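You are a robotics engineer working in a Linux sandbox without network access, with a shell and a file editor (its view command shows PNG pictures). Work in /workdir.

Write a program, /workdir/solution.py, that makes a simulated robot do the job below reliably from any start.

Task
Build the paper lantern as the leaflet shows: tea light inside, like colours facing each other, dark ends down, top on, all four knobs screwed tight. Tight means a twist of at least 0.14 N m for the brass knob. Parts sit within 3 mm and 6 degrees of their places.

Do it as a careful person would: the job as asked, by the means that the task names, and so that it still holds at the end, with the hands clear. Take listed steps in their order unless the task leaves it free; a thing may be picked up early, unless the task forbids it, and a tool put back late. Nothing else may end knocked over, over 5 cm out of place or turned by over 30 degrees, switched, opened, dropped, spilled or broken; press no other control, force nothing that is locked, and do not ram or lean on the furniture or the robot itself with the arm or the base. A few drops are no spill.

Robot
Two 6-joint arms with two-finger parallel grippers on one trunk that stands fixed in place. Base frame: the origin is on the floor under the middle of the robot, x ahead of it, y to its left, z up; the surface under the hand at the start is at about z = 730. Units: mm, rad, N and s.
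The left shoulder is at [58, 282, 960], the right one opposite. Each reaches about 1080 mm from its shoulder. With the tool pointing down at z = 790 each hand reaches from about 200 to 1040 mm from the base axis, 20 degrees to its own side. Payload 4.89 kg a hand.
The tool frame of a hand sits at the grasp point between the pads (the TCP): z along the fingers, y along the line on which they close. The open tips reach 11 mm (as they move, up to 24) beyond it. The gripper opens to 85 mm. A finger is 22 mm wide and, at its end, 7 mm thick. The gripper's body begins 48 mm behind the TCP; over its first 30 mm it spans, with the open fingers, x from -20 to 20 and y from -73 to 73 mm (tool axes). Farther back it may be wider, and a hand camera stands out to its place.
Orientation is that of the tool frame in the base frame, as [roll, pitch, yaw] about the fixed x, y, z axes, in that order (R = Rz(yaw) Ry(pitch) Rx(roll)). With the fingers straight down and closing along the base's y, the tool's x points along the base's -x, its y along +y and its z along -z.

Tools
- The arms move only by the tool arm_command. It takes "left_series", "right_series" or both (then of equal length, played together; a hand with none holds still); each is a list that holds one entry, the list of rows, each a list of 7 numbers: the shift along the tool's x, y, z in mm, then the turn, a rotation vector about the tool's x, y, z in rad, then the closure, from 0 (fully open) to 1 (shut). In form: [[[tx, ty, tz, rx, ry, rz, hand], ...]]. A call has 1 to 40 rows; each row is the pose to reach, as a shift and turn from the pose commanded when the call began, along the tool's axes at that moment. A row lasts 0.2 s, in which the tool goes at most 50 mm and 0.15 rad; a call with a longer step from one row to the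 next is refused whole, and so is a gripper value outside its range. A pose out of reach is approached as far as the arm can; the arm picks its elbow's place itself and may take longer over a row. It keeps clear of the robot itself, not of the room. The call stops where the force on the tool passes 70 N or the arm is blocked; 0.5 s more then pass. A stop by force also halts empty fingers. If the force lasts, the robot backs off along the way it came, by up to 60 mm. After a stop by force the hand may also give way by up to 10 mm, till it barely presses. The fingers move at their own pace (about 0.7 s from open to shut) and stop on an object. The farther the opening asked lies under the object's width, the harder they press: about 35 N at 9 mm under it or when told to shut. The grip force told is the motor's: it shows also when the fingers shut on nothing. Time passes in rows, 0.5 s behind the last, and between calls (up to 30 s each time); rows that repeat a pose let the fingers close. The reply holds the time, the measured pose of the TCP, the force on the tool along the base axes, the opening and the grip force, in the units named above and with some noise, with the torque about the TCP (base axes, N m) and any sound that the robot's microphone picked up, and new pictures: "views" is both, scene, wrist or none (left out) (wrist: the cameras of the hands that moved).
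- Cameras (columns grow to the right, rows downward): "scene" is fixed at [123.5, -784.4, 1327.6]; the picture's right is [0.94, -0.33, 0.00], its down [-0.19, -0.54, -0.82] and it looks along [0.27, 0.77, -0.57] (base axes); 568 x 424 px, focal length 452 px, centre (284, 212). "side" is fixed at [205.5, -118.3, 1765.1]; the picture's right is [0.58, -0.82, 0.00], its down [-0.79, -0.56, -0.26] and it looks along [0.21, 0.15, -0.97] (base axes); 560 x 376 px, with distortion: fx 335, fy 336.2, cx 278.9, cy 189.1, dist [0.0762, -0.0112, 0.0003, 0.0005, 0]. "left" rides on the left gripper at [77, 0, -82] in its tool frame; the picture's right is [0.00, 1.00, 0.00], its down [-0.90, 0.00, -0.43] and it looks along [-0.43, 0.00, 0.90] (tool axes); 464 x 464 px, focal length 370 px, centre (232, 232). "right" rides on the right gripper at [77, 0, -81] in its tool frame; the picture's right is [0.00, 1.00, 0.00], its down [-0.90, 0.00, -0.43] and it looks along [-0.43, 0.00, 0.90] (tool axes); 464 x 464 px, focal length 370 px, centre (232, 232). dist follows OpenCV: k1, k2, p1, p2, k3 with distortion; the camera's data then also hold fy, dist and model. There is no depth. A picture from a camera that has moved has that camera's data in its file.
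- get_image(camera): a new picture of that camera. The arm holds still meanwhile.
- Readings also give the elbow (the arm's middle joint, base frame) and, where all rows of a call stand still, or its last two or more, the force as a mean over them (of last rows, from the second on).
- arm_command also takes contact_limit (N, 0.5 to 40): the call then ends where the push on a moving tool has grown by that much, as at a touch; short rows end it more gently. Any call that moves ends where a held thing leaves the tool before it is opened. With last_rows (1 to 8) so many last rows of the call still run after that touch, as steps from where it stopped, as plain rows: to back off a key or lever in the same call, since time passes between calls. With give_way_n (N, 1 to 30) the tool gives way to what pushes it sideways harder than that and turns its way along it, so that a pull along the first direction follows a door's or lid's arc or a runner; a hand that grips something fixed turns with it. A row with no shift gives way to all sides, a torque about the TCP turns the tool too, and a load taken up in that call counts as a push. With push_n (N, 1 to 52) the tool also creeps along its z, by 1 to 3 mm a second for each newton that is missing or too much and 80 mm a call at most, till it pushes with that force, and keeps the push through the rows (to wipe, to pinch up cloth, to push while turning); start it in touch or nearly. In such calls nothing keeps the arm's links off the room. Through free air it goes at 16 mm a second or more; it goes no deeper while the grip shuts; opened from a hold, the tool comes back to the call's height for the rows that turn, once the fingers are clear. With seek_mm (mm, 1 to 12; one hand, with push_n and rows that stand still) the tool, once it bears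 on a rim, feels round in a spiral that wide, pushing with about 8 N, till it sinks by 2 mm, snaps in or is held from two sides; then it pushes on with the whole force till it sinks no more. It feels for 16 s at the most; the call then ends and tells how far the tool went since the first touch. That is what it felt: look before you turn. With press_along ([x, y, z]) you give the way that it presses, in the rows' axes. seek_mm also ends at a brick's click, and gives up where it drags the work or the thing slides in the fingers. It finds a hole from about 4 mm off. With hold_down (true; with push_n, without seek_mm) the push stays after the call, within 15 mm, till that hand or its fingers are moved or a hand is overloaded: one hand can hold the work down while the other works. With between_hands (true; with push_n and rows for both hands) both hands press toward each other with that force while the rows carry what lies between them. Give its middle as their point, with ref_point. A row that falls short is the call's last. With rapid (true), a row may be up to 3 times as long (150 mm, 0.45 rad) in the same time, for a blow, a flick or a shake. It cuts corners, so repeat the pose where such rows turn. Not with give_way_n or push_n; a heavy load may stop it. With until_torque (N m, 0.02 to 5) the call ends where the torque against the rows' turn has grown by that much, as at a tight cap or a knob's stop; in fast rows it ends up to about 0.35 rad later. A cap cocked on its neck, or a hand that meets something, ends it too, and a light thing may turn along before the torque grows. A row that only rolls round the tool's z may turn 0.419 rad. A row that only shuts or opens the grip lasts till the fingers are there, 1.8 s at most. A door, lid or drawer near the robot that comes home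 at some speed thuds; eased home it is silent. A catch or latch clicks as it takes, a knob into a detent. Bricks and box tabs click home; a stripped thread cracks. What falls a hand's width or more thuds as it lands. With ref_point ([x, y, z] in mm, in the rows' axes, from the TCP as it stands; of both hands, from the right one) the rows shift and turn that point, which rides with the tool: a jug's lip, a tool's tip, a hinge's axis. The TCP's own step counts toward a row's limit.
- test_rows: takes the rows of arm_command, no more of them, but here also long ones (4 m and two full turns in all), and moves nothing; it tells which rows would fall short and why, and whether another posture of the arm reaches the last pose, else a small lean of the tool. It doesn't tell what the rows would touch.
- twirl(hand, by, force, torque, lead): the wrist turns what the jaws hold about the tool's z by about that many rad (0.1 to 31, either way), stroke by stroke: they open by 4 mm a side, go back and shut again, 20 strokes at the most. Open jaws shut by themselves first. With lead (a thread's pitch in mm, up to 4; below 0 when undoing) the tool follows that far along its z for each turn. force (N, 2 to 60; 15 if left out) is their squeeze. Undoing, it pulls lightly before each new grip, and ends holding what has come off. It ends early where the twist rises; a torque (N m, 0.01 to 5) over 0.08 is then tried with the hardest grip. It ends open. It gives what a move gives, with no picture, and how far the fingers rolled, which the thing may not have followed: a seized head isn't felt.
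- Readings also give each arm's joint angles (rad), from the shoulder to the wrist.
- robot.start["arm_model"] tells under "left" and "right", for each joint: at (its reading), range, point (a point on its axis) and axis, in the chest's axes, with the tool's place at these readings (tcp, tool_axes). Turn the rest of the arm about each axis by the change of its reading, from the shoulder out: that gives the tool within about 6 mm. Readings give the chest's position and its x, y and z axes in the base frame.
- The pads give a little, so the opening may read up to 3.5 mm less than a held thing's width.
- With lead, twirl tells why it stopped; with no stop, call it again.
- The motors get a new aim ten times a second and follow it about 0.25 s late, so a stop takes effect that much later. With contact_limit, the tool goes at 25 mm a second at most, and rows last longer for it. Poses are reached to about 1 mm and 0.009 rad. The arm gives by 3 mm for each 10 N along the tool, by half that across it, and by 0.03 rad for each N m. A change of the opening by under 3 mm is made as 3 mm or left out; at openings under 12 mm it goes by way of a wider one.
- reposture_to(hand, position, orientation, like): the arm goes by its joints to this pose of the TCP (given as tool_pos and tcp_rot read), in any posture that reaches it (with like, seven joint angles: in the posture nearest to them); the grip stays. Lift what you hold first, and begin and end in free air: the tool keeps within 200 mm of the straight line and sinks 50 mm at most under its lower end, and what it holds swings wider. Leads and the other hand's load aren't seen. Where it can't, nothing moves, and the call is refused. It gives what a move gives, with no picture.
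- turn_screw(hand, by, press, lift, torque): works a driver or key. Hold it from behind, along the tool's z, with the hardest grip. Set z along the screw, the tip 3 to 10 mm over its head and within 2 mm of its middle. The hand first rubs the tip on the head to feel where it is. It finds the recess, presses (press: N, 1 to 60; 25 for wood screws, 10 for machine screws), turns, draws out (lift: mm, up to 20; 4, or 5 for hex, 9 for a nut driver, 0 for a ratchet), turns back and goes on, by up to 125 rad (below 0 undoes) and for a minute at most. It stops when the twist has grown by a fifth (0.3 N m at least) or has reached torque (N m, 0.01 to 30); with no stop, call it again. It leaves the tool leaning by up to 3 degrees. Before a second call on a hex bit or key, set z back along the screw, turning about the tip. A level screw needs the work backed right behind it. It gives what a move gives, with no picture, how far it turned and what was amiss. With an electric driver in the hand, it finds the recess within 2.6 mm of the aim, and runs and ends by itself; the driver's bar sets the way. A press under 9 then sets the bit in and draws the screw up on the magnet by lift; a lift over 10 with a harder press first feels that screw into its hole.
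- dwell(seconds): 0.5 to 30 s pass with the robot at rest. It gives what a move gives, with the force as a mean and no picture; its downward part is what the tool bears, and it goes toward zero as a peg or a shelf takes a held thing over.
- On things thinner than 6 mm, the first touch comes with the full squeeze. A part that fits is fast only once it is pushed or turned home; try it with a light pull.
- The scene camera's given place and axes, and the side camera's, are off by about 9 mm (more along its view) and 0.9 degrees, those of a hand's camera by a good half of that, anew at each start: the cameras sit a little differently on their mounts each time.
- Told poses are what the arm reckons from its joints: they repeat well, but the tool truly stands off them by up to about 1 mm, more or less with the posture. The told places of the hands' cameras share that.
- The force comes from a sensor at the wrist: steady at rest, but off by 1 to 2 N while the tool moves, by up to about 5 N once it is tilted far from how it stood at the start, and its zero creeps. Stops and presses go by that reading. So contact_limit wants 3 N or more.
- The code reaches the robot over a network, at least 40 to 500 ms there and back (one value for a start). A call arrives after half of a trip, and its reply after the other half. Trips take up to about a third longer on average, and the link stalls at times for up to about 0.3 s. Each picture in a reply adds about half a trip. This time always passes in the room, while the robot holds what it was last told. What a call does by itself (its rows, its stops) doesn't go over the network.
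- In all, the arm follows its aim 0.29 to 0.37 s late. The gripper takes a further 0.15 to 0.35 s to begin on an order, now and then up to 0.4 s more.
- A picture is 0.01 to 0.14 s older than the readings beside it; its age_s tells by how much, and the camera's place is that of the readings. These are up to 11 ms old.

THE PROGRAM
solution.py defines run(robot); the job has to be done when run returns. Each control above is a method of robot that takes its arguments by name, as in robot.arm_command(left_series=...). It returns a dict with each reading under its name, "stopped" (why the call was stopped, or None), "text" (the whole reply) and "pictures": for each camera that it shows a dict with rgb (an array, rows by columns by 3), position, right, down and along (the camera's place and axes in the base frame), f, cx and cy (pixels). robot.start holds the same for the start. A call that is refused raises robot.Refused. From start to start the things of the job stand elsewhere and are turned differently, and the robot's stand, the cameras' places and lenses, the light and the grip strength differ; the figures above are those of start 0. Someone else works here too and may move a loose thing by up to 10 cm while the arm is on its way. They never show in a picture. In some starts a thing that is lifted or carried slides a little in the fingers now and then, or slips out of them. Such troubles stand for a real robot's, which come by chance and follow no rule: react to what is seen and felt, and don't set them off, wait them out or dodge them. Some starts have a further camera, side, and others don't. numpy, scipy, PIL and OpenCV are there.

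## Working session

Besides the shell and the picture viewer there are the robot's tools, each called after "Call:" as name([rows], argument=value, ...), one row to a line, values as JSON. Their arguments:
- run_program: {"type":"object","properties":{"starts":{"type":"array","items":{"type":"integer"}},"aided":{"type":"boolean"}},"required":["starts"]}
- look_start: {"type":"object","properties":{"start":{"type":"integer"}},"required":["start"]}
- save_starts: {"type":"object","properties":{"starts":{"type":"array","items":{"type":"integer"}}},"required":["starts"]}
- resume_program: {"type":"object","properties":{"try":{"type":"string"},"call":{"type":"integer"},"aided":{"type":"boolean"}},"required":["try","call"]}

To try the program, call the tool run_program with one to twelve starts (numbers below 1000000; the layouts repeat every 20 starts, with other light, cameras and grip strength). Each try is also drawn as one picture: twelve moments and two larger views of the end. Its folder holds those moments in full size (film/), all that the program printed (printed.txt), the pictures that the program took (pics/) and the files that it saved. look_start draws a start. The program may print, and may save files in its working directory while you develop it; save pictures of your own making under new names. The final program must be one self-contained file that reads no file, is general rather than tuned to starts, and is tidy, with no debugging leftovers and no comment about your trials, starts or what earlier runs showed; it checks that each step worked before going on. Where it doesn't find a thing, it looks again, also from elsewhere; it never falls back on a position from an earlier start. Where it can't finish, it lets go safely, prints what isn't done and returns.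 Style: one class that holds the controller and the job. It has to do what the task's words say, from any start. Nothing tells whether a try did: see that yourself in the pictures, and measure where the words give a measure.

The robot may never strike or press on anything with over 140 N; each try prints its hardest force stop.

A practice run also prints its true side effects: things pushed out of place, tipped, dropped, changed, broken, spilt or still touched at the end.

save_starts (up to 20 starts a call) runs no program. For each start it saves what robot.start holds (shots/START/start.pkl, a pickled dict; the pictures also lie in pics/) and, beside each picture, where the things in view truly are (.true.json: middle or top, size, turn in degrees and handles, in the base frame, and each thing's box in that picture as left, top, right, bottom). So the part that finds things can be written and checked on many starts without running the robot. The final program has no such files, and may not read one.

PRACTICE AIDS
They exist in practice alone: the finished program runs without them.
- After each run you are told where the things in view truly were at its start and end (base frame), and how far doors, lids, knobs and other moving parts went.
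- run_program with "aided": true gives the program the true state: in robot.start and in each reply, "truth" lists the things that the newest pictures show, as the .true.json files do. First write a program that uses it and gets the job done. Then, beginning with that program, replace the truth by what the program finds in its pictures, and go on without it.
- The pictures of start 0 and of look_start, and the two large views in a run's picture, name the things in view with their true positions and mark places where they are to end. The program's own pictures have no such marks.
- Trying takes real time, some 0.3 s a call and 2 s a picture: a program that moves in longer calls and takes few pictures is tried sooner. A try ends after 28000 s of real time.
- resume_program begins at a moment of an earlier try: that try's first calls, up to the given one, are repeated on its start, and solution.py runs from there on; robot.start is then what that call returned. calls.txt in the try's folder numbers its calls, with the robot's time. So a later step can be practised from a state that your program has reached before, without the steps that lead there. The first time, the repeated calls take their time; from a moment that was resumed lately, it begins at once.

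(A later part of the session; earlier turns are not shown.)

```bash
cd /workdir && ls && wc -l src/*.py && cat mk.sh && cat src/a_head.py src/b_geom.py src/c_parts.py
```

```text
__pycache__
cases.pkl
dev.py
devtail.py
ex1.py
ex10.py
ex2.py
ex3.py
ex4.py
ex5.py
ex6.py
ex6base.py
ex7.py
ex8.py
ex9.py
fix6.pkl
g1.py
g10.py
g11.py
g12.py
g13.py
g14.py
g15.py
g16.py
g2.py
g3.py
g4.py
g5.py
g6.py
g7.py
g8.py
g9.py
h1.py
h2.py
h3.py
h4.py
h5.py
h6.py
h7.py
h8.py
hunted.pkl
knobsets.pkl
lg.sh
lib.py
mk.sh
mont.py
old1
old2
old3
old4
pics
runs
shots
solution.py
src
start0
t1.py
t10.py
t2.py
t3.py
t4.py
t5.py
t6.py
t7.py
t8.py
t9.py
v
x0.py
x1.py
x2.py
   22 src/a_head.py
  132 src/b_geom.py
  202 src/c_parts.py
  274 src/d_vision.py
  124 src/e_things.py
  170 src/f_hunt.py
  151 src/g_plan.py
  698 src/h_ctl.py
 1773 total
#!/bin/bash
# usage: mk.sh final | mk.sh "python config"
cd /workdir
if [ "$1" = final ]; then cat src/[a-z]_*.py > solution.py; else
cat src/[a-z]_*.py > solution.py; python3 - "$1" >> solution.py <<'P'
import sys
print(open('/workdir/devtail.py').read().replace('#CONFIG','DROP={}; SKIP=(); DATASET=False; SEED=0; MAXDROP=9\n'+sys.argv[1]))
P
fi
python3 -m py_compile solution.py && wc -l solution.py
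"""Builds the paper lantern: tea light, posts, panels, top and knobs, in the leaflet's order.

Units are mm, rad and N. Poses are 4x4 matrices. Parts are found by fitting their edges in the
pictures of the hand cameras, whose mounts are calibrated at the start of each run.
"""
from collections import Counter
from contextlib import suppress
from itertools import islice, product, takewhile
from types import SimpleNamespace

import cv2
import numpy as np
from scipy import fft, sparse
from scipy.optimize import least_squares
from scipy.sparse.csgraph import dijkstra
from scipy.spatial.transform import Rotation


class Record(SimpleNamespace):
    """Named values; two records are equal only if they are the same one."""
    __eq__, __ne__, __hash__ = object.__eq__, object.__ne__, object.__hash__


# ---------------------------------------------------------------------------------------- poses

def pose(position=(0, 0, 0), turn=(0, 0, 0)):
    """Pose from a position and a rotation vector."""
    result = np.eye(4)
    result[:3, :3] = cv2.Rodrigues(np.array(turn, float))[0]
    result[:3, 3] = position
    return result


def shift(x=0.0, y=0.0, z=0.0):
    return pose((x, y, z))


def spin(x=0.0, y=0.0, z=0.0):
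    return pose(turn=(x, y, z))


def upright(x, y, z, yaw=0.0):
    return pose((x, y, z), (0, 0, yaw))


def at_height(frame, z):
    return shift(z=z - frame[2, 3]) @ frame


def inverse(frame):
    result = np.eye(4)
    result[:3, :3] = frame[:3, :3].T
    result[:3, 3] = -frame[:3, :3].T @ frame[:3, 3]
    return result


def apply(frame, points):
    return np.asarray(points, float) @ frame[:3, :3].T + frame[:3, 3]


def turn_of(frame):
    return Rotation.from_matrix(frame[:3, :3]).as_rotvec()


def yaw_of(frame):
    return np.arctan2(frame[1, 0], frame[0, 0])


def wrap(angle, period=2 * np.pi):
    return (angle + period / 2) % period - period / 2


def length(vector):
    return np.linalg.norm(vector, axis=-1)


def unit(vector):
    return vector / (length(vector)[..., None] + 1e-12)


# --------------------------------------------------------------------------------- edge models

def path(corners, step=3.0, trim=1.0):
    """Points along a polyline, as rows of position and direction."""
    corners = np.array(corners, float)
    rows = []
    for a, b in zip(corners[:-1], corners[1:]):
        span = length(b - a)
        count = max(1, round((span - 2 * trim) / step))
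        along = trim + (np.arange(count) + 0.5) * (span - 2 * trim) / count
        way = (b - a) / span
        rows.append(np.hstack([a + along[:, None] * way, np.tile(way, (count, 1))]))
    return np.vstack(rows)


def rectangle(half_x, half_y, z, at=(0, 0), **spacing):
    signs = [(1, 1), (-1, 1), (-1, -1), (1, -1), (1, 1)]
    return path([(at[0] + i * half_x, at[1] + j * half_y, z) for i, j in signs], **spacing)


def circle(radius, z, at=(0, 0), count=16):
    angle = np.arange(count) * 2 * np.pi / count
    cos, sin = np.cos(angle), np.sin(angle)
    return np.column_stack([at[0] + radius * cos, at[1] + radius * sin, z + 0 * cos, -sin, cos, 0 * cos])


def lathe(profile, at=(0, 0)):
    """Surface points of a convex turned shape, from its (radius, height) profile."""
    return np.vstack([circle(radius, z, at, 36)[:, :3] for radius, z in profile])


def block(half_x, half_y, low, high, at=(0, 0)):
    return np.array([[at[0] - half_x, at[1] - half_y, low], [at[0] + half_x, at[1] + half_y, high]], float)


def model(edges=(), hulls=(), blocks=(), marks=None, period=np.pi / 2, **handling):
    """A shape: its sharp edges, convex pieces seen by their outline, blocks that fill it, the level
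    edges by which it is searched for, and the turn after which it looks the same (0 if round)."""
    edges = np.vstack([np.zeros((0, 6)), *edges])
    return Record(edges=edges, hulls=list(hulls), solids=[(np.eye(4), np.array(blocks))], period=period,
                  marks=edges if marks is None else np.vstack(marks), **handling)


def solids_of(part, frame):
    return [(frame @ place, blocks) for place, blocks in part.solids]


def assembly(pieces, period=np.pi / 2):
    """One shape from several, each given with its pose in the whole."""
    def carried(lines, place):
        return np.hstack([apply(place, lines[:, :3]), lines[:, 3:] @ place[:3, :3].T])

    whole = model([carried(part.edges, place) for part, place in pieces],
                  [apply(place, hull) for part, place in pieces for hull in part.hulls],
                  marks=[carried(part.marks, place) for part, place in pieces], period=period)
    whole.solids = [solid for part, place in pieces for solid in solids_of(part, place)]
    return whole


def skin(solids, step):
    """Points all over the solids, about step apart."""
    points = []
    for frame, blocks in solids:
        for low, high in blocks:
            ranges = [np.linspace(a, b, int(np.ceil((b - a) / step)) + 1) for a, b in zip(low, high)]
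            grid = np.stack(np.meshgrid(*ranges), -1).reshape(-1, 3)
            points.append(apply(frame, grid[np.any((grid == low) | (grid == high), axis=1)]))
    return np.vstack(points)


def gap(frame, blocks, points):
    """The least distance from the points to the blocks."""
    local = apply(inverse(frame), points)[:, None]
    return length(np.maximum(np.maximum(blocks[:, 0] - local, local - blocks[:, 1]), 0)).min(initial=np.inf)


# --------------------------------------------------------------------------------------- parts
# A part's frame has its origin in the middle of its foot and z up. A part that is handled also has:
# width (between the fingers, along its y), waist (the height at which the fingers aim), grip (the
# TCP's height when it is taken from above), height, and peek (where it is held, from its seat and
# with y outward, so that the camera sees both it and the seat).

TABLE_HEIGHT = 730.0
CORNERS = [(50, 50), (50, -50), (-50, 50), (-50, -50)]
BASE_HEIGHT, SOCKET_FLOOR, ROD_HEIGHT = 22.0, 17.0, 144.5
POST_HEIGHT, PANEL_HEIGHT, PLATE_HEIGHT, HANDLE_HEIGHT = 110.0, 104.0, 8.0, 46.0
LIGHT_HEIGHT, KNOB_HEIGHT, BOARD_HEIGHT, RACK_HEIGHT = 17.0, 21.5, 8.0, 36.0
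WALL_HEIGHT = SOCKET_FLOOR + POST_HEIGHT
RACK_SLOTS = [shift(0, y, BOARD_HEIGHT) for y in (-67.5, -22.5, 22.5, 67.5)]
PANEL_SPANS = (PANEL_HEIGHT, 88.0)
THREAD_PITCH = 0.8


def base_model():
    face = [rectangle(68, 68, BASE_HEIGHT, trim=3), circle(20, BASE_HEIGHT, count=32),
            *(rectangle(9.8, 9.8, BASE_HEIGHT, at, step=4, trim=1.5) for at in CORNERS)]
    rod = [(2.3, BASE_HEIGHT), (2.3, ROD_HEIGHT - 15), (2.5, ROD_HEIGHT - 1.3), (1.2, ROD_HEIGHT)]
    blocks = [block(68, 68, 0, SOCKET_FLOOR), *(block(1.5, 1.5, SOCKET_FLOOR, ROD_HEIGHT - 1, at) for at in CORNERS)]
    return model(face, [lathe(rod, at) for at in CORNERS], blocks, name="base")


def light_model():
    blocks = [*(block(*half, 0, LIGHT_HEIGHT) for half in ((17, 8), (13, 13), (8, 17))), block(3, 3, 0, 35)]
    return model([circle(19, LIGHT_HEIGHT, count=48)], [lathe([(19, 0), (19, LIGHT_HEIGHT)])], blocks,
                 period=0, shade=0.8,
                 name="tea light", width=38.0, grip=30.0, waist=11.0, height=LIGHT_HEIGHT, peek=(0, 0, 170))


def post_model():
    quarter = [(8.8, 1.75), (8.8, 8.8), (1.75, 8.8), (1.75, 4.9), (-1.75, 4.9)]
    ring = np.vstack([apply(spin(z=k * np.pi / 2), [(x, y, 0) for x, y in quarter]) for k in range(4)])
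    ring = np.vstack([ring, ring[:1]])
    head = [path(ring + (0, 0, POST_HEIGHT), 1.5, 0.7), circle(3.25, POST_HEIGHT)]
    sides = [path([(x, y, 0), (x, y, POST_HEIGHT)], 6, 2) for x, y, _ in ring[:-1] if max(abs(x), abs(y)) > 8]
    blocks = [block(4.9, 4.9, 0, POST_HEIGHT),
              *(block(3.52, 3.52, 0, POST_HEIGHT, 0.1055 * np.array(at)) for at in CORNERS)]
    return model([*head, *sides, path(ring, 1.5, 0.7)], blocks=blocks, marks=head,
                 name="post", width=17.6, grip=100.0, waist=90.0, height=POST_HEIGHT, peek=(0, 0, 160))


def panel_model():
    head = [path([(-44, y, PANEL_HEIGHT), (44, y, PANEL_HEIGHT)], 2.5) for y in (-1.15, 1.15)]
    rest = [path([(-44, y, PANEL_HEIGHT), (-44, y, 0), (44, y, 0), (44, y, PANEL_HEIGHT)], 4) for y in (-1.15, 1.15)]
    ends = [path([(x, -1, z), (x, 1, z)], 0.3, 0.4) for x in (-44, 44) for z in (0, PANEL_HEIGHT)]
    return model([*head, *rest, *ends], blocks=[block(44, 1.15, 0, PANEL_HEIGHT)], marks=head, period=np.pi,
                 name="panel", width=2.3, grip=94.0, waist=85.0, height=PANEL_HEIGHT, peek=(0, 27, 145))


def top_model():
    face = [rectangle(68, 68, PLATE_HEIGHT, trim=3), rectangle(36, 36, PLATE_HEIGHT, trim=3),
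            *(circle(3.05, PLATE_HEIGHT, at) for at in CORNERS)]
    ring = circle(1, 0, count=24)[:, :2]
    bar = [(x, y, HANDLE_HEIGHT - 7 + z) for x in (-49, 49) for y, z in 4.6 * np.sign(ring.round(6)) + 2.4 * ring]
    blocks = [block(51, 6, HANDLE_HEIGHT - 13, HANDLE_HEIGHT - 1),
              *(block(7, 7, PLATE_HEIGHT, HANDLE_HEIGHT - 13, (x, 0)) for x in (-43, 43)),
              *(block(16, 68, 0, PLATE_HEIGHT, (x, 0)) for x in (-52, 52)),
              *(block(68, 16, 0, PLATE_HEIGHT, (0, y)) for y in (-52, 52))]
    return model(face, [np.array(bar)], blocks, [*face, rectangle(51, 7, HANDLE_HEIGHT - 4, trim=3)], np.pi,
                 name="top", width=14.0, grip=44.0, waist=38.0, height=HANDLE_HEIGHT, peek=(30, 0, 40))


def knob_model():
    collar, body = lathe([(7, 0), (7, 3.2)]), lathe([(7.6, 3), (10.6, 6), (10.6, 15.5), (6.9, KNOB_HEIGHT)])
    ribs = [(9.2, 4.6, -0.8), *((10.6, z, 0) for z in np.arange(7.5, 15, 1.5)), (9.8, 16.8, 0.55), (8.6, 18.7, 0.55)]
    flutes = [spin(z=turn) @ shift(radius, 0, z) @ spin(y=-slope)
              for turn in np.arange(60) * np.pi / 30 for radius, z, slope in ribs]
    return model([circle(6.8, KNOB_HEIGHT, count=20), circle(6.8, 0, count=20)], [collar, body],
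                 [block(7.2, 7.2, 4, 17), block(4.8, 4.8, 0, KNOB_HEIGHT)], period=0,
                 flutes=np.array(flutes), resting_tilts=(1.03, 1.53, 2.13), shade=0.6,
                 name="knob", width=21.0, grip=28.0, waist=11.0, height=KNOB_HEIGHT, peek=(25, 0, 44))


def holder_model():
    pegs = [block(2, 2, 0, top, (x, y)) for x in (-75, -25, 25, 75) for y, top in ((62, 38), (-65, 14))]
    return model([rectangle(99.6, 94.8, BOARD_HEIGHT, trim=3)], blocks=[block(99.6, 94.8, 0, BOARD_HEIGHT), *pegs],
                 period=np.pi, name="post holder", height=BOARD_HEIGHT)


def rack_model():
    faces = [rectangle(64.8, 95, BOARD_HEIGHT, trim=3), rectangle(55, 85, RACK_HEIGHT, trim=3)]
    return model(faces, blocks=[block(64.8, 95, 0, BOARD_HEIGHT), block(55, 85, 0, RACK_HEIGHT)],
                 period=np.pi, name="panel rack")


BASE, LIGHT, POST, PANEL, TOP = base_model(), light_model(), post_model(), panel_model(), top_model()
KNOB, HOLDER, RACK = knob_model(), holder_model(), rack_model()
FULL_RACK = assembly([(RACK, shift()), *((PANEL, slot) for slot in RACK_SLOTS)], np.pi)


def loose(part, frame, colour=None):
    return Record(part=part, frame=frame, colour=colour)


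def middle_of(part, frame):
    return apply(frame, (0, 0, part.height / 2))


def head_of(part):
    """The part as far as it shows from above."""
    return Record(**{**vars(part), "edges": part.marks})


def turned_over(part, frame):
    return frame @ shift(z=part.height) @ spin(y=np.pi)


def stands(frame):
    return frame[2, 2] > 0.99


def panel_edges(frame):
    """Frames in the middles of a panel's head, one side, foot and other side, with z pointing outward."""
    return [frame @ shift(z=PANEL_HEIGHT / 2) @ spin(y=k * np.pi / 2) @ shift(z=PANEL_SPANS[k % 2] / 2) for k in range(4)]


def leaflet():
    """The steps in their order: which hand brings which part to which seat in the base's frame."""
    def step(hand, part, seat, colour=None):
        return Record(hand=hand, part=part, seat=seat, colour=colour, begun=False)

    sides = [(-1, "orange"), (0, "pink"), (1, "orange"), (2, "pink")]
    return [step("right", LIGHT, shift(z=SOCKET_FLOOR)),
            *(step("right", POST, shift(*at, SOCKET_FLOOR)) for at in CORNERS),
            *(step("left", PANEL, spin(z=k * np.pi / 2) @ shift(0, 50, BASE_HEIGHT), colour) for k, colour in sides),
            step("left", TOP, upright(0, 0, WALL_HEIGHT, np.pi / 2)),
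            *(step("right", KNOB, shift(*at, WALL_HEIGHT + PLATE_HEIGHT)) for at in CORNERS)]


# ------------------------------------------------------------------------------------ the hand

HANDS = ("left", "right")
FULL_OPENING = 85.0
FINGER_HALF_WIDTH = 11.0
CAMERA_PLACE = np.array([77.0, 0.0, -82.0])
CAMERA_LEAN = 0.445
STAND = np.array([block(3, 560, 720, 800, (160, 0))])


def hand_down(x, y, z, yaw=0.0, lean=0.0):
    """A tool pose with the fingers down. At yaw 0 the camera is on the robot's side; a positive
    lean tips the wrist away from the camera's side."""
    return upright(x, y, z, yaw) @ spin(y=np.pi + lean)


def hand_yaw(tool):
    return np.arctan2(-tool[0, 1], tool[1, 1])


def halfway(first, second):
    """The tool pose between two others that turns the wrist the way that it can."""
    tilts = [turn_of(inverse(hand_down(0, 0, 0, hand_yaw(tool))) @ tool) for tool in (first, second)]
    level = hand_down(*(first[:3, 3] + second[:3, 3]) / 2, (hand_yaw(first) + hand_yaw(second)) / 2)
    return level @ pose(turn=np.mean(tilts, axis=0))


def viewpoint(target, distance, yaw=0.0, lean=CAMERA_LEAN):
    """The tool pose from which the camera has target in the middle of its picture, this far away."""
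    along = np.array([-np.sin(CAMERA_LEAN), 0, np.cos(CAMERA_LEAN)])
    return hand_down(*target, yaw, lean) @ shift(*-(CAMERA_PLACE + distance * along))


def tip_depth(opening):
    """How far the finger tips reach beyond the TCP."""
    return np.sqrt(57.0 ** 2 - (opening / 2 - 6.3) ** 2) - 33.0


def finger_blocks(opening):
    tip = tip_depth(opening)
    return np.array([block(half_x, half_y, low, high, (0, side * (opening / 2 + half_y - 0.5)))
                     for side in (-1, 1)
                     for half_x, half_y, low, high in ((12, 4.5, tip - 39, tip + 1), (10, 8, tip - 39, tip - 5),
                                                       (19, 16, -90, tip - 37))])


def hand_blocks(opening):
    """Fingers, body, camera with its bracket, and wrist."""
    return np.array([*finger_blocks(opening), block(20, 65, -105, -48), block(48, 40, -200, -85, (-9, 0)),
                     block(50, 15, -115, -72, (52, 0)), block(70, 70, -330, -200)])


def bite_room(tool, width, depth):
    """How far the finger tips may reach past a point that lies depth above a floor."""
    slant = np.abs(tool[2, :3])
    return (depth - 1.5 - FINGER_HALF_WIDTH * slant[0] - (width / 2 + 16) * slant[1]) / slant[2]


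def setback(part, bite):
    """The shift from a part's waist to the TCP, so that the finger tips reach at most bite past the waist."""
    return shift(z=-max(part.grip - part.waist, tip_depth(part.width) - bite))


def clearance(tool, opening, points):
    """The least distance, up to 15 mm, from the hand to the points."""
    local = apply(inverse(tool), points)
    near = np.all((local > (-85, -90, -345)) & (local < (117, 90, 40)), axis=1)
    return min(gap(shift(), hand_blocks(opening), local[near]), 15.0)
```

```bash
cd /workdir && cat src/h_ctl.py
```

```text
# -------------------------------------------------------------------------------------- the job

class Trouble(Exception):
    """Something didn't work out; it may be tried again."""


class LanternBuilder:
    """The controller of both arms, and the job. One hand works at a time; the other one is parked."""

    PARKED = {"left": hand_down(480, 450, 1080), "right": hand_down(480, -450, 1080)}
    OUTLOOKS = [(x, y) for x in (420, 620) for y in (0, -220, 220, -420, 420)]
    HOVER = 45.0
    SLIDE = 22.0
    MAX_YAW = 2.4
    TRIES = 8
    TIGHT = 0.2

    def __init__(self, robot):
        self.robot = robot
        self.reply = robot.start
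        self.arms = {hand: Record(hand=hand, aim=self.tool(hand), closure=0.0, table=TABLE_HEIGHT,
                                  mount=inverse(self.tool(hand)) @ camera_pose(robot.start["pictures"][hand]))
                     for hand in HANDS}
        self.arm = self.arms["right"]
        self.held = None
        self.lost = None
        self.lantern = upright(500, 0, TABLE_HEIGHT)
        self.built = [(BASE, shift())]
        self.things = []
        self.slot_colours = {}

    # ---------------------------------------------------------------------------------- moving

    def tool(self, hand=None):
        hand = hand or self.arm.hand
        frame = shift(*self.reply[hand + "_tool_pos"])
        frame[:3, :3] = Rotation.from_euler("xyz", self.reply[hand + "_tcp_rot"]).as_matrix()
        return frame

    def opening(self):
        return self.reply[self.arm.hand + "_grip_width"]

    def series(self, frames):
        changes = [inverse(self.arm.aim) @ frame for frame in frames]
        rows = [[*map(float, change[:3, 3]), *map(float, turn_of(change)), self.arm.closure] for change in changes]
        return {self.arm.hand + "_series": [rows]}

    def drive(self, *goals, step=45.0, rest=0, **options):
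        """Moves the tool in straight lines through the goals. Tells whether it got to the last one."""
        frames = []
        for start, goal in zip([self.arm.aim, *goals], goals):
            change = inverse(start) @ goal
            count = int(np.ceil(max(length(change[:3, 3]) / step, length(turn_of(change)) / 0.14, 1)))
            frames += [start @ pose(change[:3, 3] * share, turn_of(change) * share)
                       for share in np.arange(1, count + 1) / count]
        frames += frames[-1:] * rest
        for first in range(0, len(frames), 40):
            chunk = frames[first:first + 40]
            self.reply = self.robot.arm_command(**self.series(chunk), **options)
            stopped = self.reply["stopped"] or ""
            arrived = not stopped and "out of reach" not in self.reply["text"]
            # The commanded pose isn't told; in free air the measured one scatters around it.
            share = 1.0 if not arrived else 0.0 if options else 0.25
            miss = inverse(chunk[-1]) @ self.tool()
            self.arm.aim = chunk[-1] @ pose(share * miss[:3, 3], share * turn_of(miss))
            if self.held and ("left the tool" in stopped or self.opening() < self.held.part.width / 2):
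                part, self.lost, self.held = self.held.part, self.tool()[:3, 3], None
                raise Trouble(f"the {part.name} slipped out of the fingers")
            if not arrived:
                return False
        return True

    def feel(self, goal, limit, step=1.0):
        """Moves gently and stops at a touch. Tells whether the way was free."""
        return self.drive(goal, step=step, contact_limit=limit)

    def grip(self, opening):
        self.arm.closure = float(np.clip(1 - opening / FULL_OPENING, 0, 1))
        self.drive(self.arm.aim, rest=2)

    def load(self, tool):
        return solids_of(self.held.part, tool @ self.held.frame) if self.held else []

    def scenery(self, but=None):
        """The solids of the lantern and of the loose things."""
        things = [thing for thing in self.things if thing is not but]
        return [*self.lantern_solids(), *(solid for thing in things for solid in solids_of(thing.part, thing.frame))]

    def lantern_solids(self, frame=None):
        return solids_of(assembly(self.built), self.lantern if frame is None else frame)

    def crossing_height(self, start, goal):
        """The TCP height at which the hand and its load get across between two poses, however they turn."""
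        hand = np.vstack([skin([(tool, hand_blocks(self.opening())), *self.load(tool)], 60) - tool[:3, 3]
                          for tool in (start, goal)])
        points = np.vstack([skin(self.scenery(), 30), (*start[:2, 3], self.arm.table + HANDLE_HEIGHT)])
        way, offsets = (goal - start)[:2, 3], points[:, :2] - start[:2, 3]
        away = length(offsets - np.outer(np.clip(offsets @ way / (way @ way + 1e-6), 0, 1), way))
        below = away[:, None] < length(hand[:, :2]) + 30
        return np.max(points[:, 2:] - hand[:, 2], where=below, initial=0) + self.SLIDE

    def route(self, goal):
        """Up, across and down."""
        start = self.arm.aim
        height = max(self.crossing_height(start, goal), start[2, 3], goal[2, 3])
        up, over = at_height(start, height), at_height(goal, height)
        return [up, halfway(up, over), over, goal]

    def can_reach(self, goal):
        return "every row is in reach" in self.robot.test_rows(**self.series(self.route(goal)))["text"]

    def travel(self, goal):
        if not self.drive(*self.route(goal), rest=2):
            raise Trouble("the arm was stopped on its way")

    def park(self):
        self.travel(self.PARKED[self.arm.hand])

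    def use(self, hand):
        if hand != self.arm.hand:
            self.park()
            self.arm = self.arms[hand]
            self.lantern = at_height(self.lantern, self.arm.table)

    # ---------------------------------------------------------------------------------- seeing

    def shoot(self):
        picture = self.robot.get_image(camera=self.arm.hand)["pictures"][self.arm.hand]
        return make_shot(picture, self.tool(), self.opening(), self.arm.mount)

    def look(self, target, height, yaw=0.0, lean=CAMERA_LEAN):
        """A picture of target with the camera this high over the table, and with the lean nearest to
        the given one that the arm reaches."""
        for change in (0, -0.2, 0.2, -0.45, 0.4, -0.7):
            distance = (self.arm.table + height - target[2]) / np.cos(lean + change - CAMERA_LEAN)
            tool = viewpoint(target, distance, yaw, lean + change)
            if self.can_reach(tool):
                self.travel(tool)
                return self.shoot()
        raise Trouble("the camera doesn't reach the place")

    def look_around(self, target, distance, count, but=None):
        """Pictures of target from sides as different as there is room for, from about this far."""
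        self.arm.closure = 0.0
        points, screens = self.obstacles(target), self.scenery(but)
        options = []
        for more in (1, 1.3, 1.7, 2.2):
            for lean in (0, 0.45, -0.3, 0.8):
                for yaw in np.arange(-3, 4) * 0.7:
                    tool = viewpoint(target, distance * more, yaw, lean)
                    eye = apply(tool, CAMERA_PLACE)
                    cost = more + 0.4 * abs(lean) + 0.03 * abs(yaw) + 2 * hidden(eye, target[None], screens)[0]
                    options.append(Record(tool=tool, way=unit(eye - target), cost=cost))
        shots, ways = [], []
        while options and len(shots) < count:
            option = min(options, key=lambda o: o.cost - 1.5 * min([0.7, *(length(o.way - way) for way in ways)]))
            options.remove(option)
            if clearance(option.tool, FULL_OPENING, points) > 12 and self.can_reach(option.tool):
                self.travel(option.tool)
                shots.append(self.shoot())
                ways.append(option.way)
        if len(shots) < 2:
            raise Trouble("the camera doesn't reach the place")
        return shots

    def survey(self, near):
        """Pictures of the table from high up: above near first, then all over."""
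        if not self.held:
            self.arm.closure = 0.0
        places = sorted(self.OUTLOOKS, key=lambda place: length(np.subtract(place, near[:2])))
        for x, y in [near[:2], *places]:
            if y * self.own_side() > -250:
                with suppress(Trouble):
                    yield self.look((x, y, self.arm.table), 465)

    def own_side(self):
        return 1 if self.arm.hand == "left" else -1

    def beside_lantern(self):
        return self.lantern[:3, 3] + (0, 225 * self.own_side(), 0)

    def scan(self, shot, part, z, **options):
        """The fits of a level part anywhere in a picture, the best first."""
        middle = on_plane(shot, shot.centre, z)
        return find(shot, part, z, middle, 0.65 * length(middle - shot.camera[:3, 3]), **options)

    def calibrate(self):
        """Finds the base, and from several views of it the camera's true mount and the table's height."""
        for shot in self.survey(self.lantern[:3, 3]):
            rough = find_base(shot, on_plane(shot, shot.centre, TABLE_HEIGHT), 280)
            if rough is not None:
                break
        else:
            raise Trouble("the base wasn't found")
        self.lantern, shots, frames = at_height(rough, TABLE_HEIGHT), [], []
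        for yaw, lean, y, height in ((0, CAMERA_LEAN, 0, 340), (1.5, 0, 0, 312), (0, 0, 70, 312),
                                     (0, -0.3, 0, 275), (0, 0, -70, 312), (-1.5, 0, 0, 312)):
            shots.append(self.look(self.lantern[:3, 3] + (0, y, 50), height, yaw, lean))
            frames.append(find_base(shots[-1], rough[:3, 3], 35, yaw_of(rough), 0.08))
            if frames[-1] is None:
                raise Trouble("the base was lost from view")
        mount_fix, base, supports = solve_mount(shots, frames)
        if min(supports) < 0.65:
            raise Trouble("the views of the base disagree")
        self.arm.mount, self.arm.table, self.lantern = self.arm.mount @ mount_fix, base[2, 3], base

    def sight_lantern(self, shot):
        """Refines the lantern's pose. Tells whether it is about where it was."""
        screens = self.load(shot.tool)
        whole = fit([shot], assembly(self.built), self.lantern, [3, 3, 0, 0, 0, 0.03], 8, screens)
        if whole.support < 0.5:
            return False
        screens += self.lantern_solids(whole.frame)[1:]
        self.lantern = fit([shot], BASE, whole.frame, [0.5, 0.5, 0, 0, 0, 0.006], 2.5, screens).frame
        return True

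    def find_lantern(self):
        for shot in self.survey(self.lantern[:3, 3]):
            fits = self.scan(shot, assembly(self.built), self.arm.table, yaw=yaw_of(self.lantern),
                             screens=self.load(shot.tool))
            if fits and fits[0].support > 0.55:
                self.lantern = upright(*fits[0].frame[:2, 3], self.arm.table, yaw_of(fits[0].frame))
                return
        raise Trouble("the lantern wasn't found")

    def spot_rack(self, shot):
        """The rack's pose if the picture shows it."""
        before = self.known(RACK)
        fits = self.scan(shot, FULL_RACK, self.arm.table, yaw=yaw_of(before[0].frame) if before else -np.pi / 2)
        if not fits or fits[0].support < (0.35 if before else 0.6):
            return None
        self.things = [thing for thing in self.things if thing.part is not RACK] + [loose(RACK, fits[0].frame)]
        return fits[0].frame

    def read_rack(self):
        """Finds the rack and tells its panels' colours apart, in a view that shows their like faces."""
        rack = next((rack for rack in map(self.spot_rack, self.survey(self.beside_lantern())) if rack is not None), None)
        if rack is None:
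            raise Trouble("the panel rack wasn't found")
        shot = self.look(rack[:3, 3] + (0, 0, 80), 340, wrap(yaw_of(rack) + np.pi / 2, np.pi), -0.05)
        rack = self.spot_rack(shot)
        if rack is None:
            raise Trouble("the panel rack was lost from view")
        tints = np.array([panel_tint(shot, rack @ slot, solids_of(FULL_RACK, rack)) for slot in RACK_SLOTS])
        if not np.diff(np.sort(tints))[1] > 0.03 or np.isnan(tints).any():
            raise Trouble("the panels' colours aren't clear")
        self.slot_colours = dict(enumerate(np.where(tints > np.median(tints), "orange", "pink")))
        self.note(shot, PANEL)

    def spot(self, shot, part):
        """The loose parts of one kind that a picture shows standing, or any knobs."""
        table = self.arm.table
        if part is KNOB:
            frames = [shift(*middle) @ shift(z=-KNOB.waist) for middle in brass_spots(shot, table + KNOB.waist)]
        elif part is PANEL:
            rack = self.spot_rack(shot)
            panels = [] if rack is None else [loose(PANEL, rack @ RACK_SLOTS[slot], colour)
                                              for slot, colour in self.slot_colours.items()]
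            return [panel for panel in panels if settle([shot], head_of(PANEL), panel.frame).support > 0.6]
        else:
            fits = self.scan(shot, part, table + BOARD_HEIGHT * (part in (LIGHT, POST)), count=4 + 12 * (part is POST))
            frames = [result.frame for result in fits if result.support > 0.6 and result.count > 0.4 * len(part.marks)]
        things = []
        for frame in frames:
            if part is not HOLDER:
                frame = along_ray(shot, part, frame, self.ground(frame[:3, 3]) - frame[2, 3])
            if self.in_view(shot, part, frame) and all(length((frame - t.frame)[:3, 3]) > 15 for t in things):
                things.append(loose(part, frame))
        return things

    def ground(self, point):
        """The height of the table at a point, or of the holder's board."""
        on_board = any(gap(thing.frame, HOLDER.solids[0][1], [(*point[:2], self.arm.table)]) < 2
                       for thing in self.known(HOLDER))
        return self.arm.table + BOARD_HEIGHT * on_board

    def in_view(self, shot, part, frame):
        """Whether a place is in the picture, beside the lantern and not hidden by it."""
        tall = BASE_HEIGHT if len(self.built) < 3 else WALL_HEIGHT + 30
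        return visible(shot, middle_of(part, frame)[None], [(self.lantern, np.array([block(68, 68, -5, tall)]))], 15)[0]

    def note(self, shot, part):
        """Brings the list of loose things up to date for one kind of part; gives those that were seen."""
        seen = self.spot(shot, part)
        self.things = seen + [thing for thing in self.things if thing.part is not part or not (
            self.in_view(shot, part, thing.frame) or any(length((thing.frame - s.frame)[:3, 3]) < 15 for s in seen))]
        return seen

    def note_top(self):
        if not any(self.note(shot, TOP) for shot in self.survey(self.lantern[:3, 3] + (170, 0, 0))):
            raise Trouble("the top wasn't found")

    def take_stock(self):
        """Notes the holder and what stands on it and around it."""
< truncated lines 297-392 >
...rt, bite), self.obstacles(holder[:3, 3], self.target)
        rests = []
        for x, yaw in product((0, -40, 40), np.arange(-2, 3) * np.pi / 4):
            place = upright(*apply(holder, (x, 0, BOARD_HEIGHT + under)), yaw)
            room = min(clearance(place @ hand @ back, part.width + 18, points),
                       gap(place @ spin(y=tilt) @ shift(z=-part.waist), part.solids[0][1], points) - 10)
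            rests.append((2 * abs(yaw) + abs(x) / 40 - room, room, place @ hand @ back))
        for _, room, rest in sorted(rests, key=lambda entry: entry[0])[:5]:
            if room > 3 and self.can_reach(rest):
                return Record(tool=rest, bite=bite)
        return None

    def plan_grasp(self, thing):
        """The best way to take a part: along its axis, or with a stop on the holder's board. None if there is none."""
        part, self.target = thing.part, thing
        points = self.obstacles(middle_of(part, thing.frame), thing)
        grasps = self.grasps(thing)
        for first in range(0, len(grasps), 25):
            batch = grasps[first:first + 25]
            for grasp in batch:
                grasp.room = clearance(grasp.tool @ setback(part, grasp.bite), part.width + 18, points)
            for grasp in sorted(batch, key=lambda grasp: grasp.cost - grasp.room / 15):
                if grasp.room < 0.5 or not self.can_reach(grasp.tool @ setback(part, grasp.bite)):
                    continue
                rest = None if grasp.direct else self.find_rest(part, grasp)
                if grasp.direct or rest:
                    grasp.tool = grasp.tool @ setback(part, (rest or grasp).bite)
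                    grasp.rest = rest and rest.tool
                    return grasp
        return None

    def close_in(self, thing, shots):
        """Measures a part, hovers over it and measures it again. Gives the way to take it, if there is one."""
        part, screens = thing.part, self.scenery(thing)
        if part is KNOB:
            shots = self.look_around(middle_of(part, thing.frame), 150, 3, thing)
            thing.frame = knob_pose(shots, middle_of(part, thing.frame), screens)
        grasp = self.plan_grasp(thing)
        if grasp:
            self.arm.closure = 1 - (part.width + 18) / FULL_OPENING
            self.travel(grasp.tool @ shift(z=-self.HOVER))
            shot = self.shoot()
            seen = examine([*shots, shot], part, thing.frame, screens)
            if seen.support < 0.4 or support(shot, part, seen.frame, screens) < 0.3:
                self.things.remove(thing)
                raise Trouble(f"the {part.name} is no longer where it was")
            change, thing.frame = seen.frame @ inverse(thing.frame), seen.frame
            grasp.tool, grasp.frame = change @ grasp.tool, change @ grasp.frame
        return grasp

    def take_hold(self, part, frame, tool):
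        """Comes in along the fingers and closes them on a part, which they centre and square up."""
        self.drive(tool @ shift(z=-self.HOVER + 5), step=15)
        self.feel(tool @ shift(z=2), 5, step=4)
        if length((self.tool() - tool)[:3, 3]) > 5:
            raise Trouble(f"the fingers met something on the way to the {part.name}")
        self.drive(self.arm.aim @ shift(z=-2))
        self.grip(0)
        if not -min(3.5, part.width / 2) < self.opening() - part.width < 3.5:
            raise Trouble(f"the fingers didn't close on the {part.name}")
        frame = inverse(self.tool()) @ frame
        x, _, z = apply(frame, (0, 0, part.waist))
        slant = np.arctan2(frame[0, 2], frame[2, 2])
        self.held = Record(part=part, frame=shift(x, 0, z) @ spin(y=slant) @ shift(z=-part.waist), origin=tool)

    def pick(self, thing, grasp):
        self.things.remove(thing)
        self.lost = thing.frame[:3, 3]
        self.take_hold(thing.part, grasp.frame, grasp.tool)
        self.lost = None
        for limit in (8, 15):
            if self.feel(grasp.tool @ shift(z=-36), limit, step=5):
                return
        self.release()
        self.lost = thing.frame[:3, 3]
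        raise Trouble(f"the {thing.part.name} is stuck")

    def release(self):
        width, self.held = self.opening(), None
        self.grip(width + 12)
        self.drive(self.arm.aim @ shift(z=-self.HOVER), step=10, rest=2)

    def set_down(self, tool):
        self.travel(shift(z=self.SLIDE) @ tool)
        self.feel(shift(z=-5) @ tool, 3)
        thing = loose(self.held.part, self.tool() @ self.held.frame)
        self.release()
        return thing

    def fetch(self, step):
        """Takes a step's part along its axis; one that can't be taken so is first put where it can."""
        for _ in range(5):
            thing, shots = self.locate(step)
            grasp = self.close_in(thing, shots)
            if grasp is None:
                raise Trouble(f"there is no way to take the {step.part.name}")
            self.pick(thing, grasp)
            if grasp.direct:
                if step.part is KNOB:
                    self.travel(hand_down(*self.known(HOLDER)[0].frame[:2, 3], self.arm.aim[2, 3]))
                return
            self.things.append(self.set_down(grasp.rest))
        raise Trouble(f"the {step.part.name} couldn't be stood up")

    # --------------------------------------------------------------------------------- mounting

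    def tool_for(self, frame):
        return frame @ inverse(self.held.frame)

    def height_over(self, seat):
        return (self.tool() @ self.held.frame)[2, 3] - seat[2, 3]

    def seat_of(self, step):
        """A step's seat, turned among its like turns so that the camera is near the robot's side."""
        seat = self.lantern @ step.seat
        return seat @ spin(z=wrap(yaw_of(seat) + 0.3, step.part.period or np.pi / 2) - 0.3 - yaw_of(seat))

    def line_up(self, step):
        """Brings the part over its seat and measures both. Gives the picture."""
        for _ in range(3):
            seat = self.seat_of(step)
            outward = -np.sign(apply(inverse(seat), self.lantern[:3, 3])[1])
            self.travel(self.tool_for(seat @ shift(*np.multiply(step.part.peek, (1, outward, 1)))))
            shot = self.shoot()
            self.sight_load(shot)
            if self.sight_lantern(shot):
                return shot
            self.find_lantern()
        raise Trouble("the seat isn't in view")

    def lower(self, frame, depth, limit):
        """Lowers the part to depth below a pose or to a touch, which comes early if it has slid in the
        fingers. Gives its height over the pose."""
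        above = self.tool_for(shift(z=self.SLIDE) @ frame)
        self.drive(above, step=15, rest=1)
        error = above @ inverse(self.tool())
        if length((apply(error, frame[:3, 3]) - frame[:3, 3])[:2]) > 0.7:
            self.drive(shift(z=3) @ error @ self.arm.aim, error @ self.arm.aim, step=1.5, rest=1, contact_limit=3)
        self.feel(shift(z=-self.SLIDE - depth) @ self.arm.aim, limit)
        return self.height_over(frame)

    def enter_rods(self, step, radius):
        """Lowers a part onto the tips of its rods, feeling around within radius. Gives the seat if it went on."""
        for x, y in [(0, 0), *circle(radius, 0, count=6)[:6 * (radius > 0), :2]]:
            seat = self.seat_of(step) @ shift(x, y)
            if self.lower(at_height(seat, self.arm.table + ROD_HEIGHT), 8, 5) < -3:
                return seat
            self.drive(shift(z=8) @ self.arm.aim, step=3)
        return None

    def groove_mouth(self, step, shot):
        """The middle between the heads of the two grooves that take a panel, each post as it really stands."""
        seat, grooves = self.seat_of(step), []
        for x in (50, -50):
            post = seat @ shift(x, 0, SOCKET_FLOOR - BASE_HEIGHT)
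            screens = [solid for solid in self.lantern_solids() if length((solid[0] - post)[:3, 3]) > 5]
            post = fit([shot], POST, post, [0.7, 0.7, 0.5, 0.003, 0.003, 0.05], 3.5, screens + self.load(shot.tool)).frame
            grooves.append(apply(post, (-np.sign(x) * 7.4, 0, POST_HEIGHT)))
        across = grooves[0] - grooves[1]
        return upright(*np.mean(grooves, axis=0)[:2], self.arm.table + WALL_HEIGHT, np.arctan2(across[1], across[0]))

    def enter_grooves(self, step, shot):
        """Lowers a panel into its grooves, one corner first, so that each corner can be felt in by itself."""
        mouth, best, lowest = self.groove_mouth(step, shot), np.zeros(2), np.inf

        def panel(offsets, z):
            return mouth @ upright(0, offsets.mean(), z, (offsets[0] - offsets[1]) / 88)

        for nudge in [np.zeros(2), *(size * corner for size in (0.6, -0.6, 1.2, -1.2) for corner in np.eye(2))]:
            height = self.lower(panel(best + nudge, 0) @ spin(y=0.045), 6, 3)
            if height < -4.5:
                offsets = apply(inverse(mouth) @ self.tool() @ self.held.frame, [(44, 0, 0), (-44, 0, 0)])[:, 1]
                self.feel(self.tool_for(panel(offsets, -10)), 5)
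                return panel(offsets, BASE_HEIGHT - WALL_HEIGHT)
            if height < lowest - 2:
                best, lowest = best + nudge, height
            self.drive(shift(z=11) @ self.arm.aim, step=3)
        return None

    def slide_home(self, seat):
        """Slides the held part down until it bears on something, and lets go."""
        for limit in (5, 7):
            if self.height_over(seat) > self.SLIDE + 2:
                self.feel(self.tool_for(shift(z=self.SLIDE) @ seat), limit, step=4)
        for limit in (4, 7):
            if self.height_over(seat) > 2.5:
                self.feel(at_height(self.arm.aim, self.tool_for(seat)[2, 3] - 5), limit)
        self.release()

    def screw_tight(self):
        """Turns a knob until the twist rises, and once more to see that it stays. If it has slid in the
        fingers, they take it deeper after the first turn."""
        slid, self.held = self.held.frame[2, 3] - KNOB.grip, None
        for turn in (6.5, *[31] * 8):
            self.reply = self.robot.twirl(hand=self.arm.hand, by=turn, lead=THREAD_PITCH, torque=self.TIGHT)
            self.arm.aim = self.tool()
            if "rose to the torque" in (self.reply["stopped"] or "") and abs(self.reply["fingers rolled"]) < 1:
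                return self.release()
            if slid > 1.5:
                self.feel(self.arm.aim @ shift(z=slid), 4)
                slid = 0
        raise Trouble("the knob doesn't come tight")

    def enter(self, step):
        """Brings the held part to where it only has to go straight down. Gives its seat."""
        for radius in (0, 1.2, 2.2):
            shot = self.line_up(step)
            if step.part is LIGHT:
                seat = self.seat_of(step)
                self.lower(seat, -8, 4)
            else:
                seat = self.enter_grooves(step, shot) if step.part is PANEL else self.enter_rods(step, radius)
            if seat is not None:
                return seat
        raise Trouble(f"the {step.part.name} doesn't go in")

    def sight_seat(self, step):
        """How high the step's part stands over its seat; None if it isn't there."""
        part, seat = step.part, self.seat_of(step)
        head, yaw = apply(seat, (0, 0, part.height)), yaw_of(seat)
        self.arm.closure = 0.0
        height = max(head[2] - self.arm.table, ROD_HEIGHT) + 140
        shots = [self.look(head, height, turn, 0) for turn in (yaw, yaw - np.sign(yaw) * 1.3)]
        self.sight_lantern(shots[0])
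        spread, best = [0.6, 0.6, 2, 0, 0, 0.1 * (part.period > 0)], None
        for rise in np.arange(0, min(part.height, 60), 4):
            result = fit(shots, head_of(part), shift(z=rise) @ self.seat_of(step), spread, 3.5, self.lantern_solids())
            if not best or result.support > best.support + 0.05:
                best = result
            if best.support > 0.75:
                break
        return best.frame[2, 3] - seat[2, 3] if best.support > 0.55 else None

    def resume(self, step, height):
        """Takes hold of a part that stands high over its seat."""
        frame = shift(z=height) @ self.seat_of(step)
        tool = frame @ shift(z=step.part.grip) @ spin(y=np.pi)
        self.arm.closure = 1 - (step.part.width + 18) / FULL_OPENING
        self.travel(tool @ shift(z=-self.HOVER))
        self.take_hold(step.part, frame, tool)

    # ---------------------------------------------------------------------------------- the job

    def back_off(self):
        """Lifts the hand straight out of the work; an empty hand opens first."""
        height = self.crossing_height(self.arm.aim, self.arm.aim)
        if self.arm.aim[2, 3] < height:
            if not self.held:
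                self.grip(min(self.opening() + 12, FULL_OPENING))
            self.drive(at_height(self.arm.aim, height), step=6)

    def persist(self, action, *arguments):
        for remaining in reversed(range(self.TRIES)):
            try:
                return action(*arguments)
            except Trouble as trouble:
                print(f"{trouble}; {'trying again' if remaining else 'giving up'}")
                with suppress(Trouble):
                    self.back_off()
                if not remaining:
                    raise

    def carry_out(self, step):
        """One try at a step. A part that an earlier try left over its seat is taken up there."""
        height = self.sight_seat(step) if step.begun and not self.held else None
        step.begun = True
        if height is None:
            if not self.held:
                self.fetch(step)
            seat = self.enter(step)
        elif height > 2.5 or step.part is KNOB:
            self.resume(step, height)
            seat = self.seat_of(step)
        if self.held:
            self.screw_tight() if step.part is KNOB else self.slide_home(seat)
            height = self.sight_seat(step)
        if height is None or height > 2.5:
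            self.lost = self.seat_of(step)[:3, 3]
            raise Trouble(f"the {step.part.name} isn't down on its seat")
        self.lost = None
        self.built.append((step.part, step.seat))

    def build(self):
        steps = leaflet()
        try:
            self.use("left")
            for action in (self.calibrate, self.read_rack, self.note_top):
                self.persist(action)
            self.use("right")
            for action in (self.calibrate, self.take_stock):
                self.persist(action)
            while steps:
                self.use(steps[0].hand)
                self.persist(self.carry_out, steps[0])
                steps.pop(0)
            print("The lantern is built.")
        except Trouble:
            print("Not done:", ", ".join(step.part.name for step in steps))
            if self.held:
                with suppress(Trouble):
                    self.set_down(self.held.origin)
        with suppress(Trouble):
            self.park()


def run(robot):
    LanternBuilder(robot).build()
```

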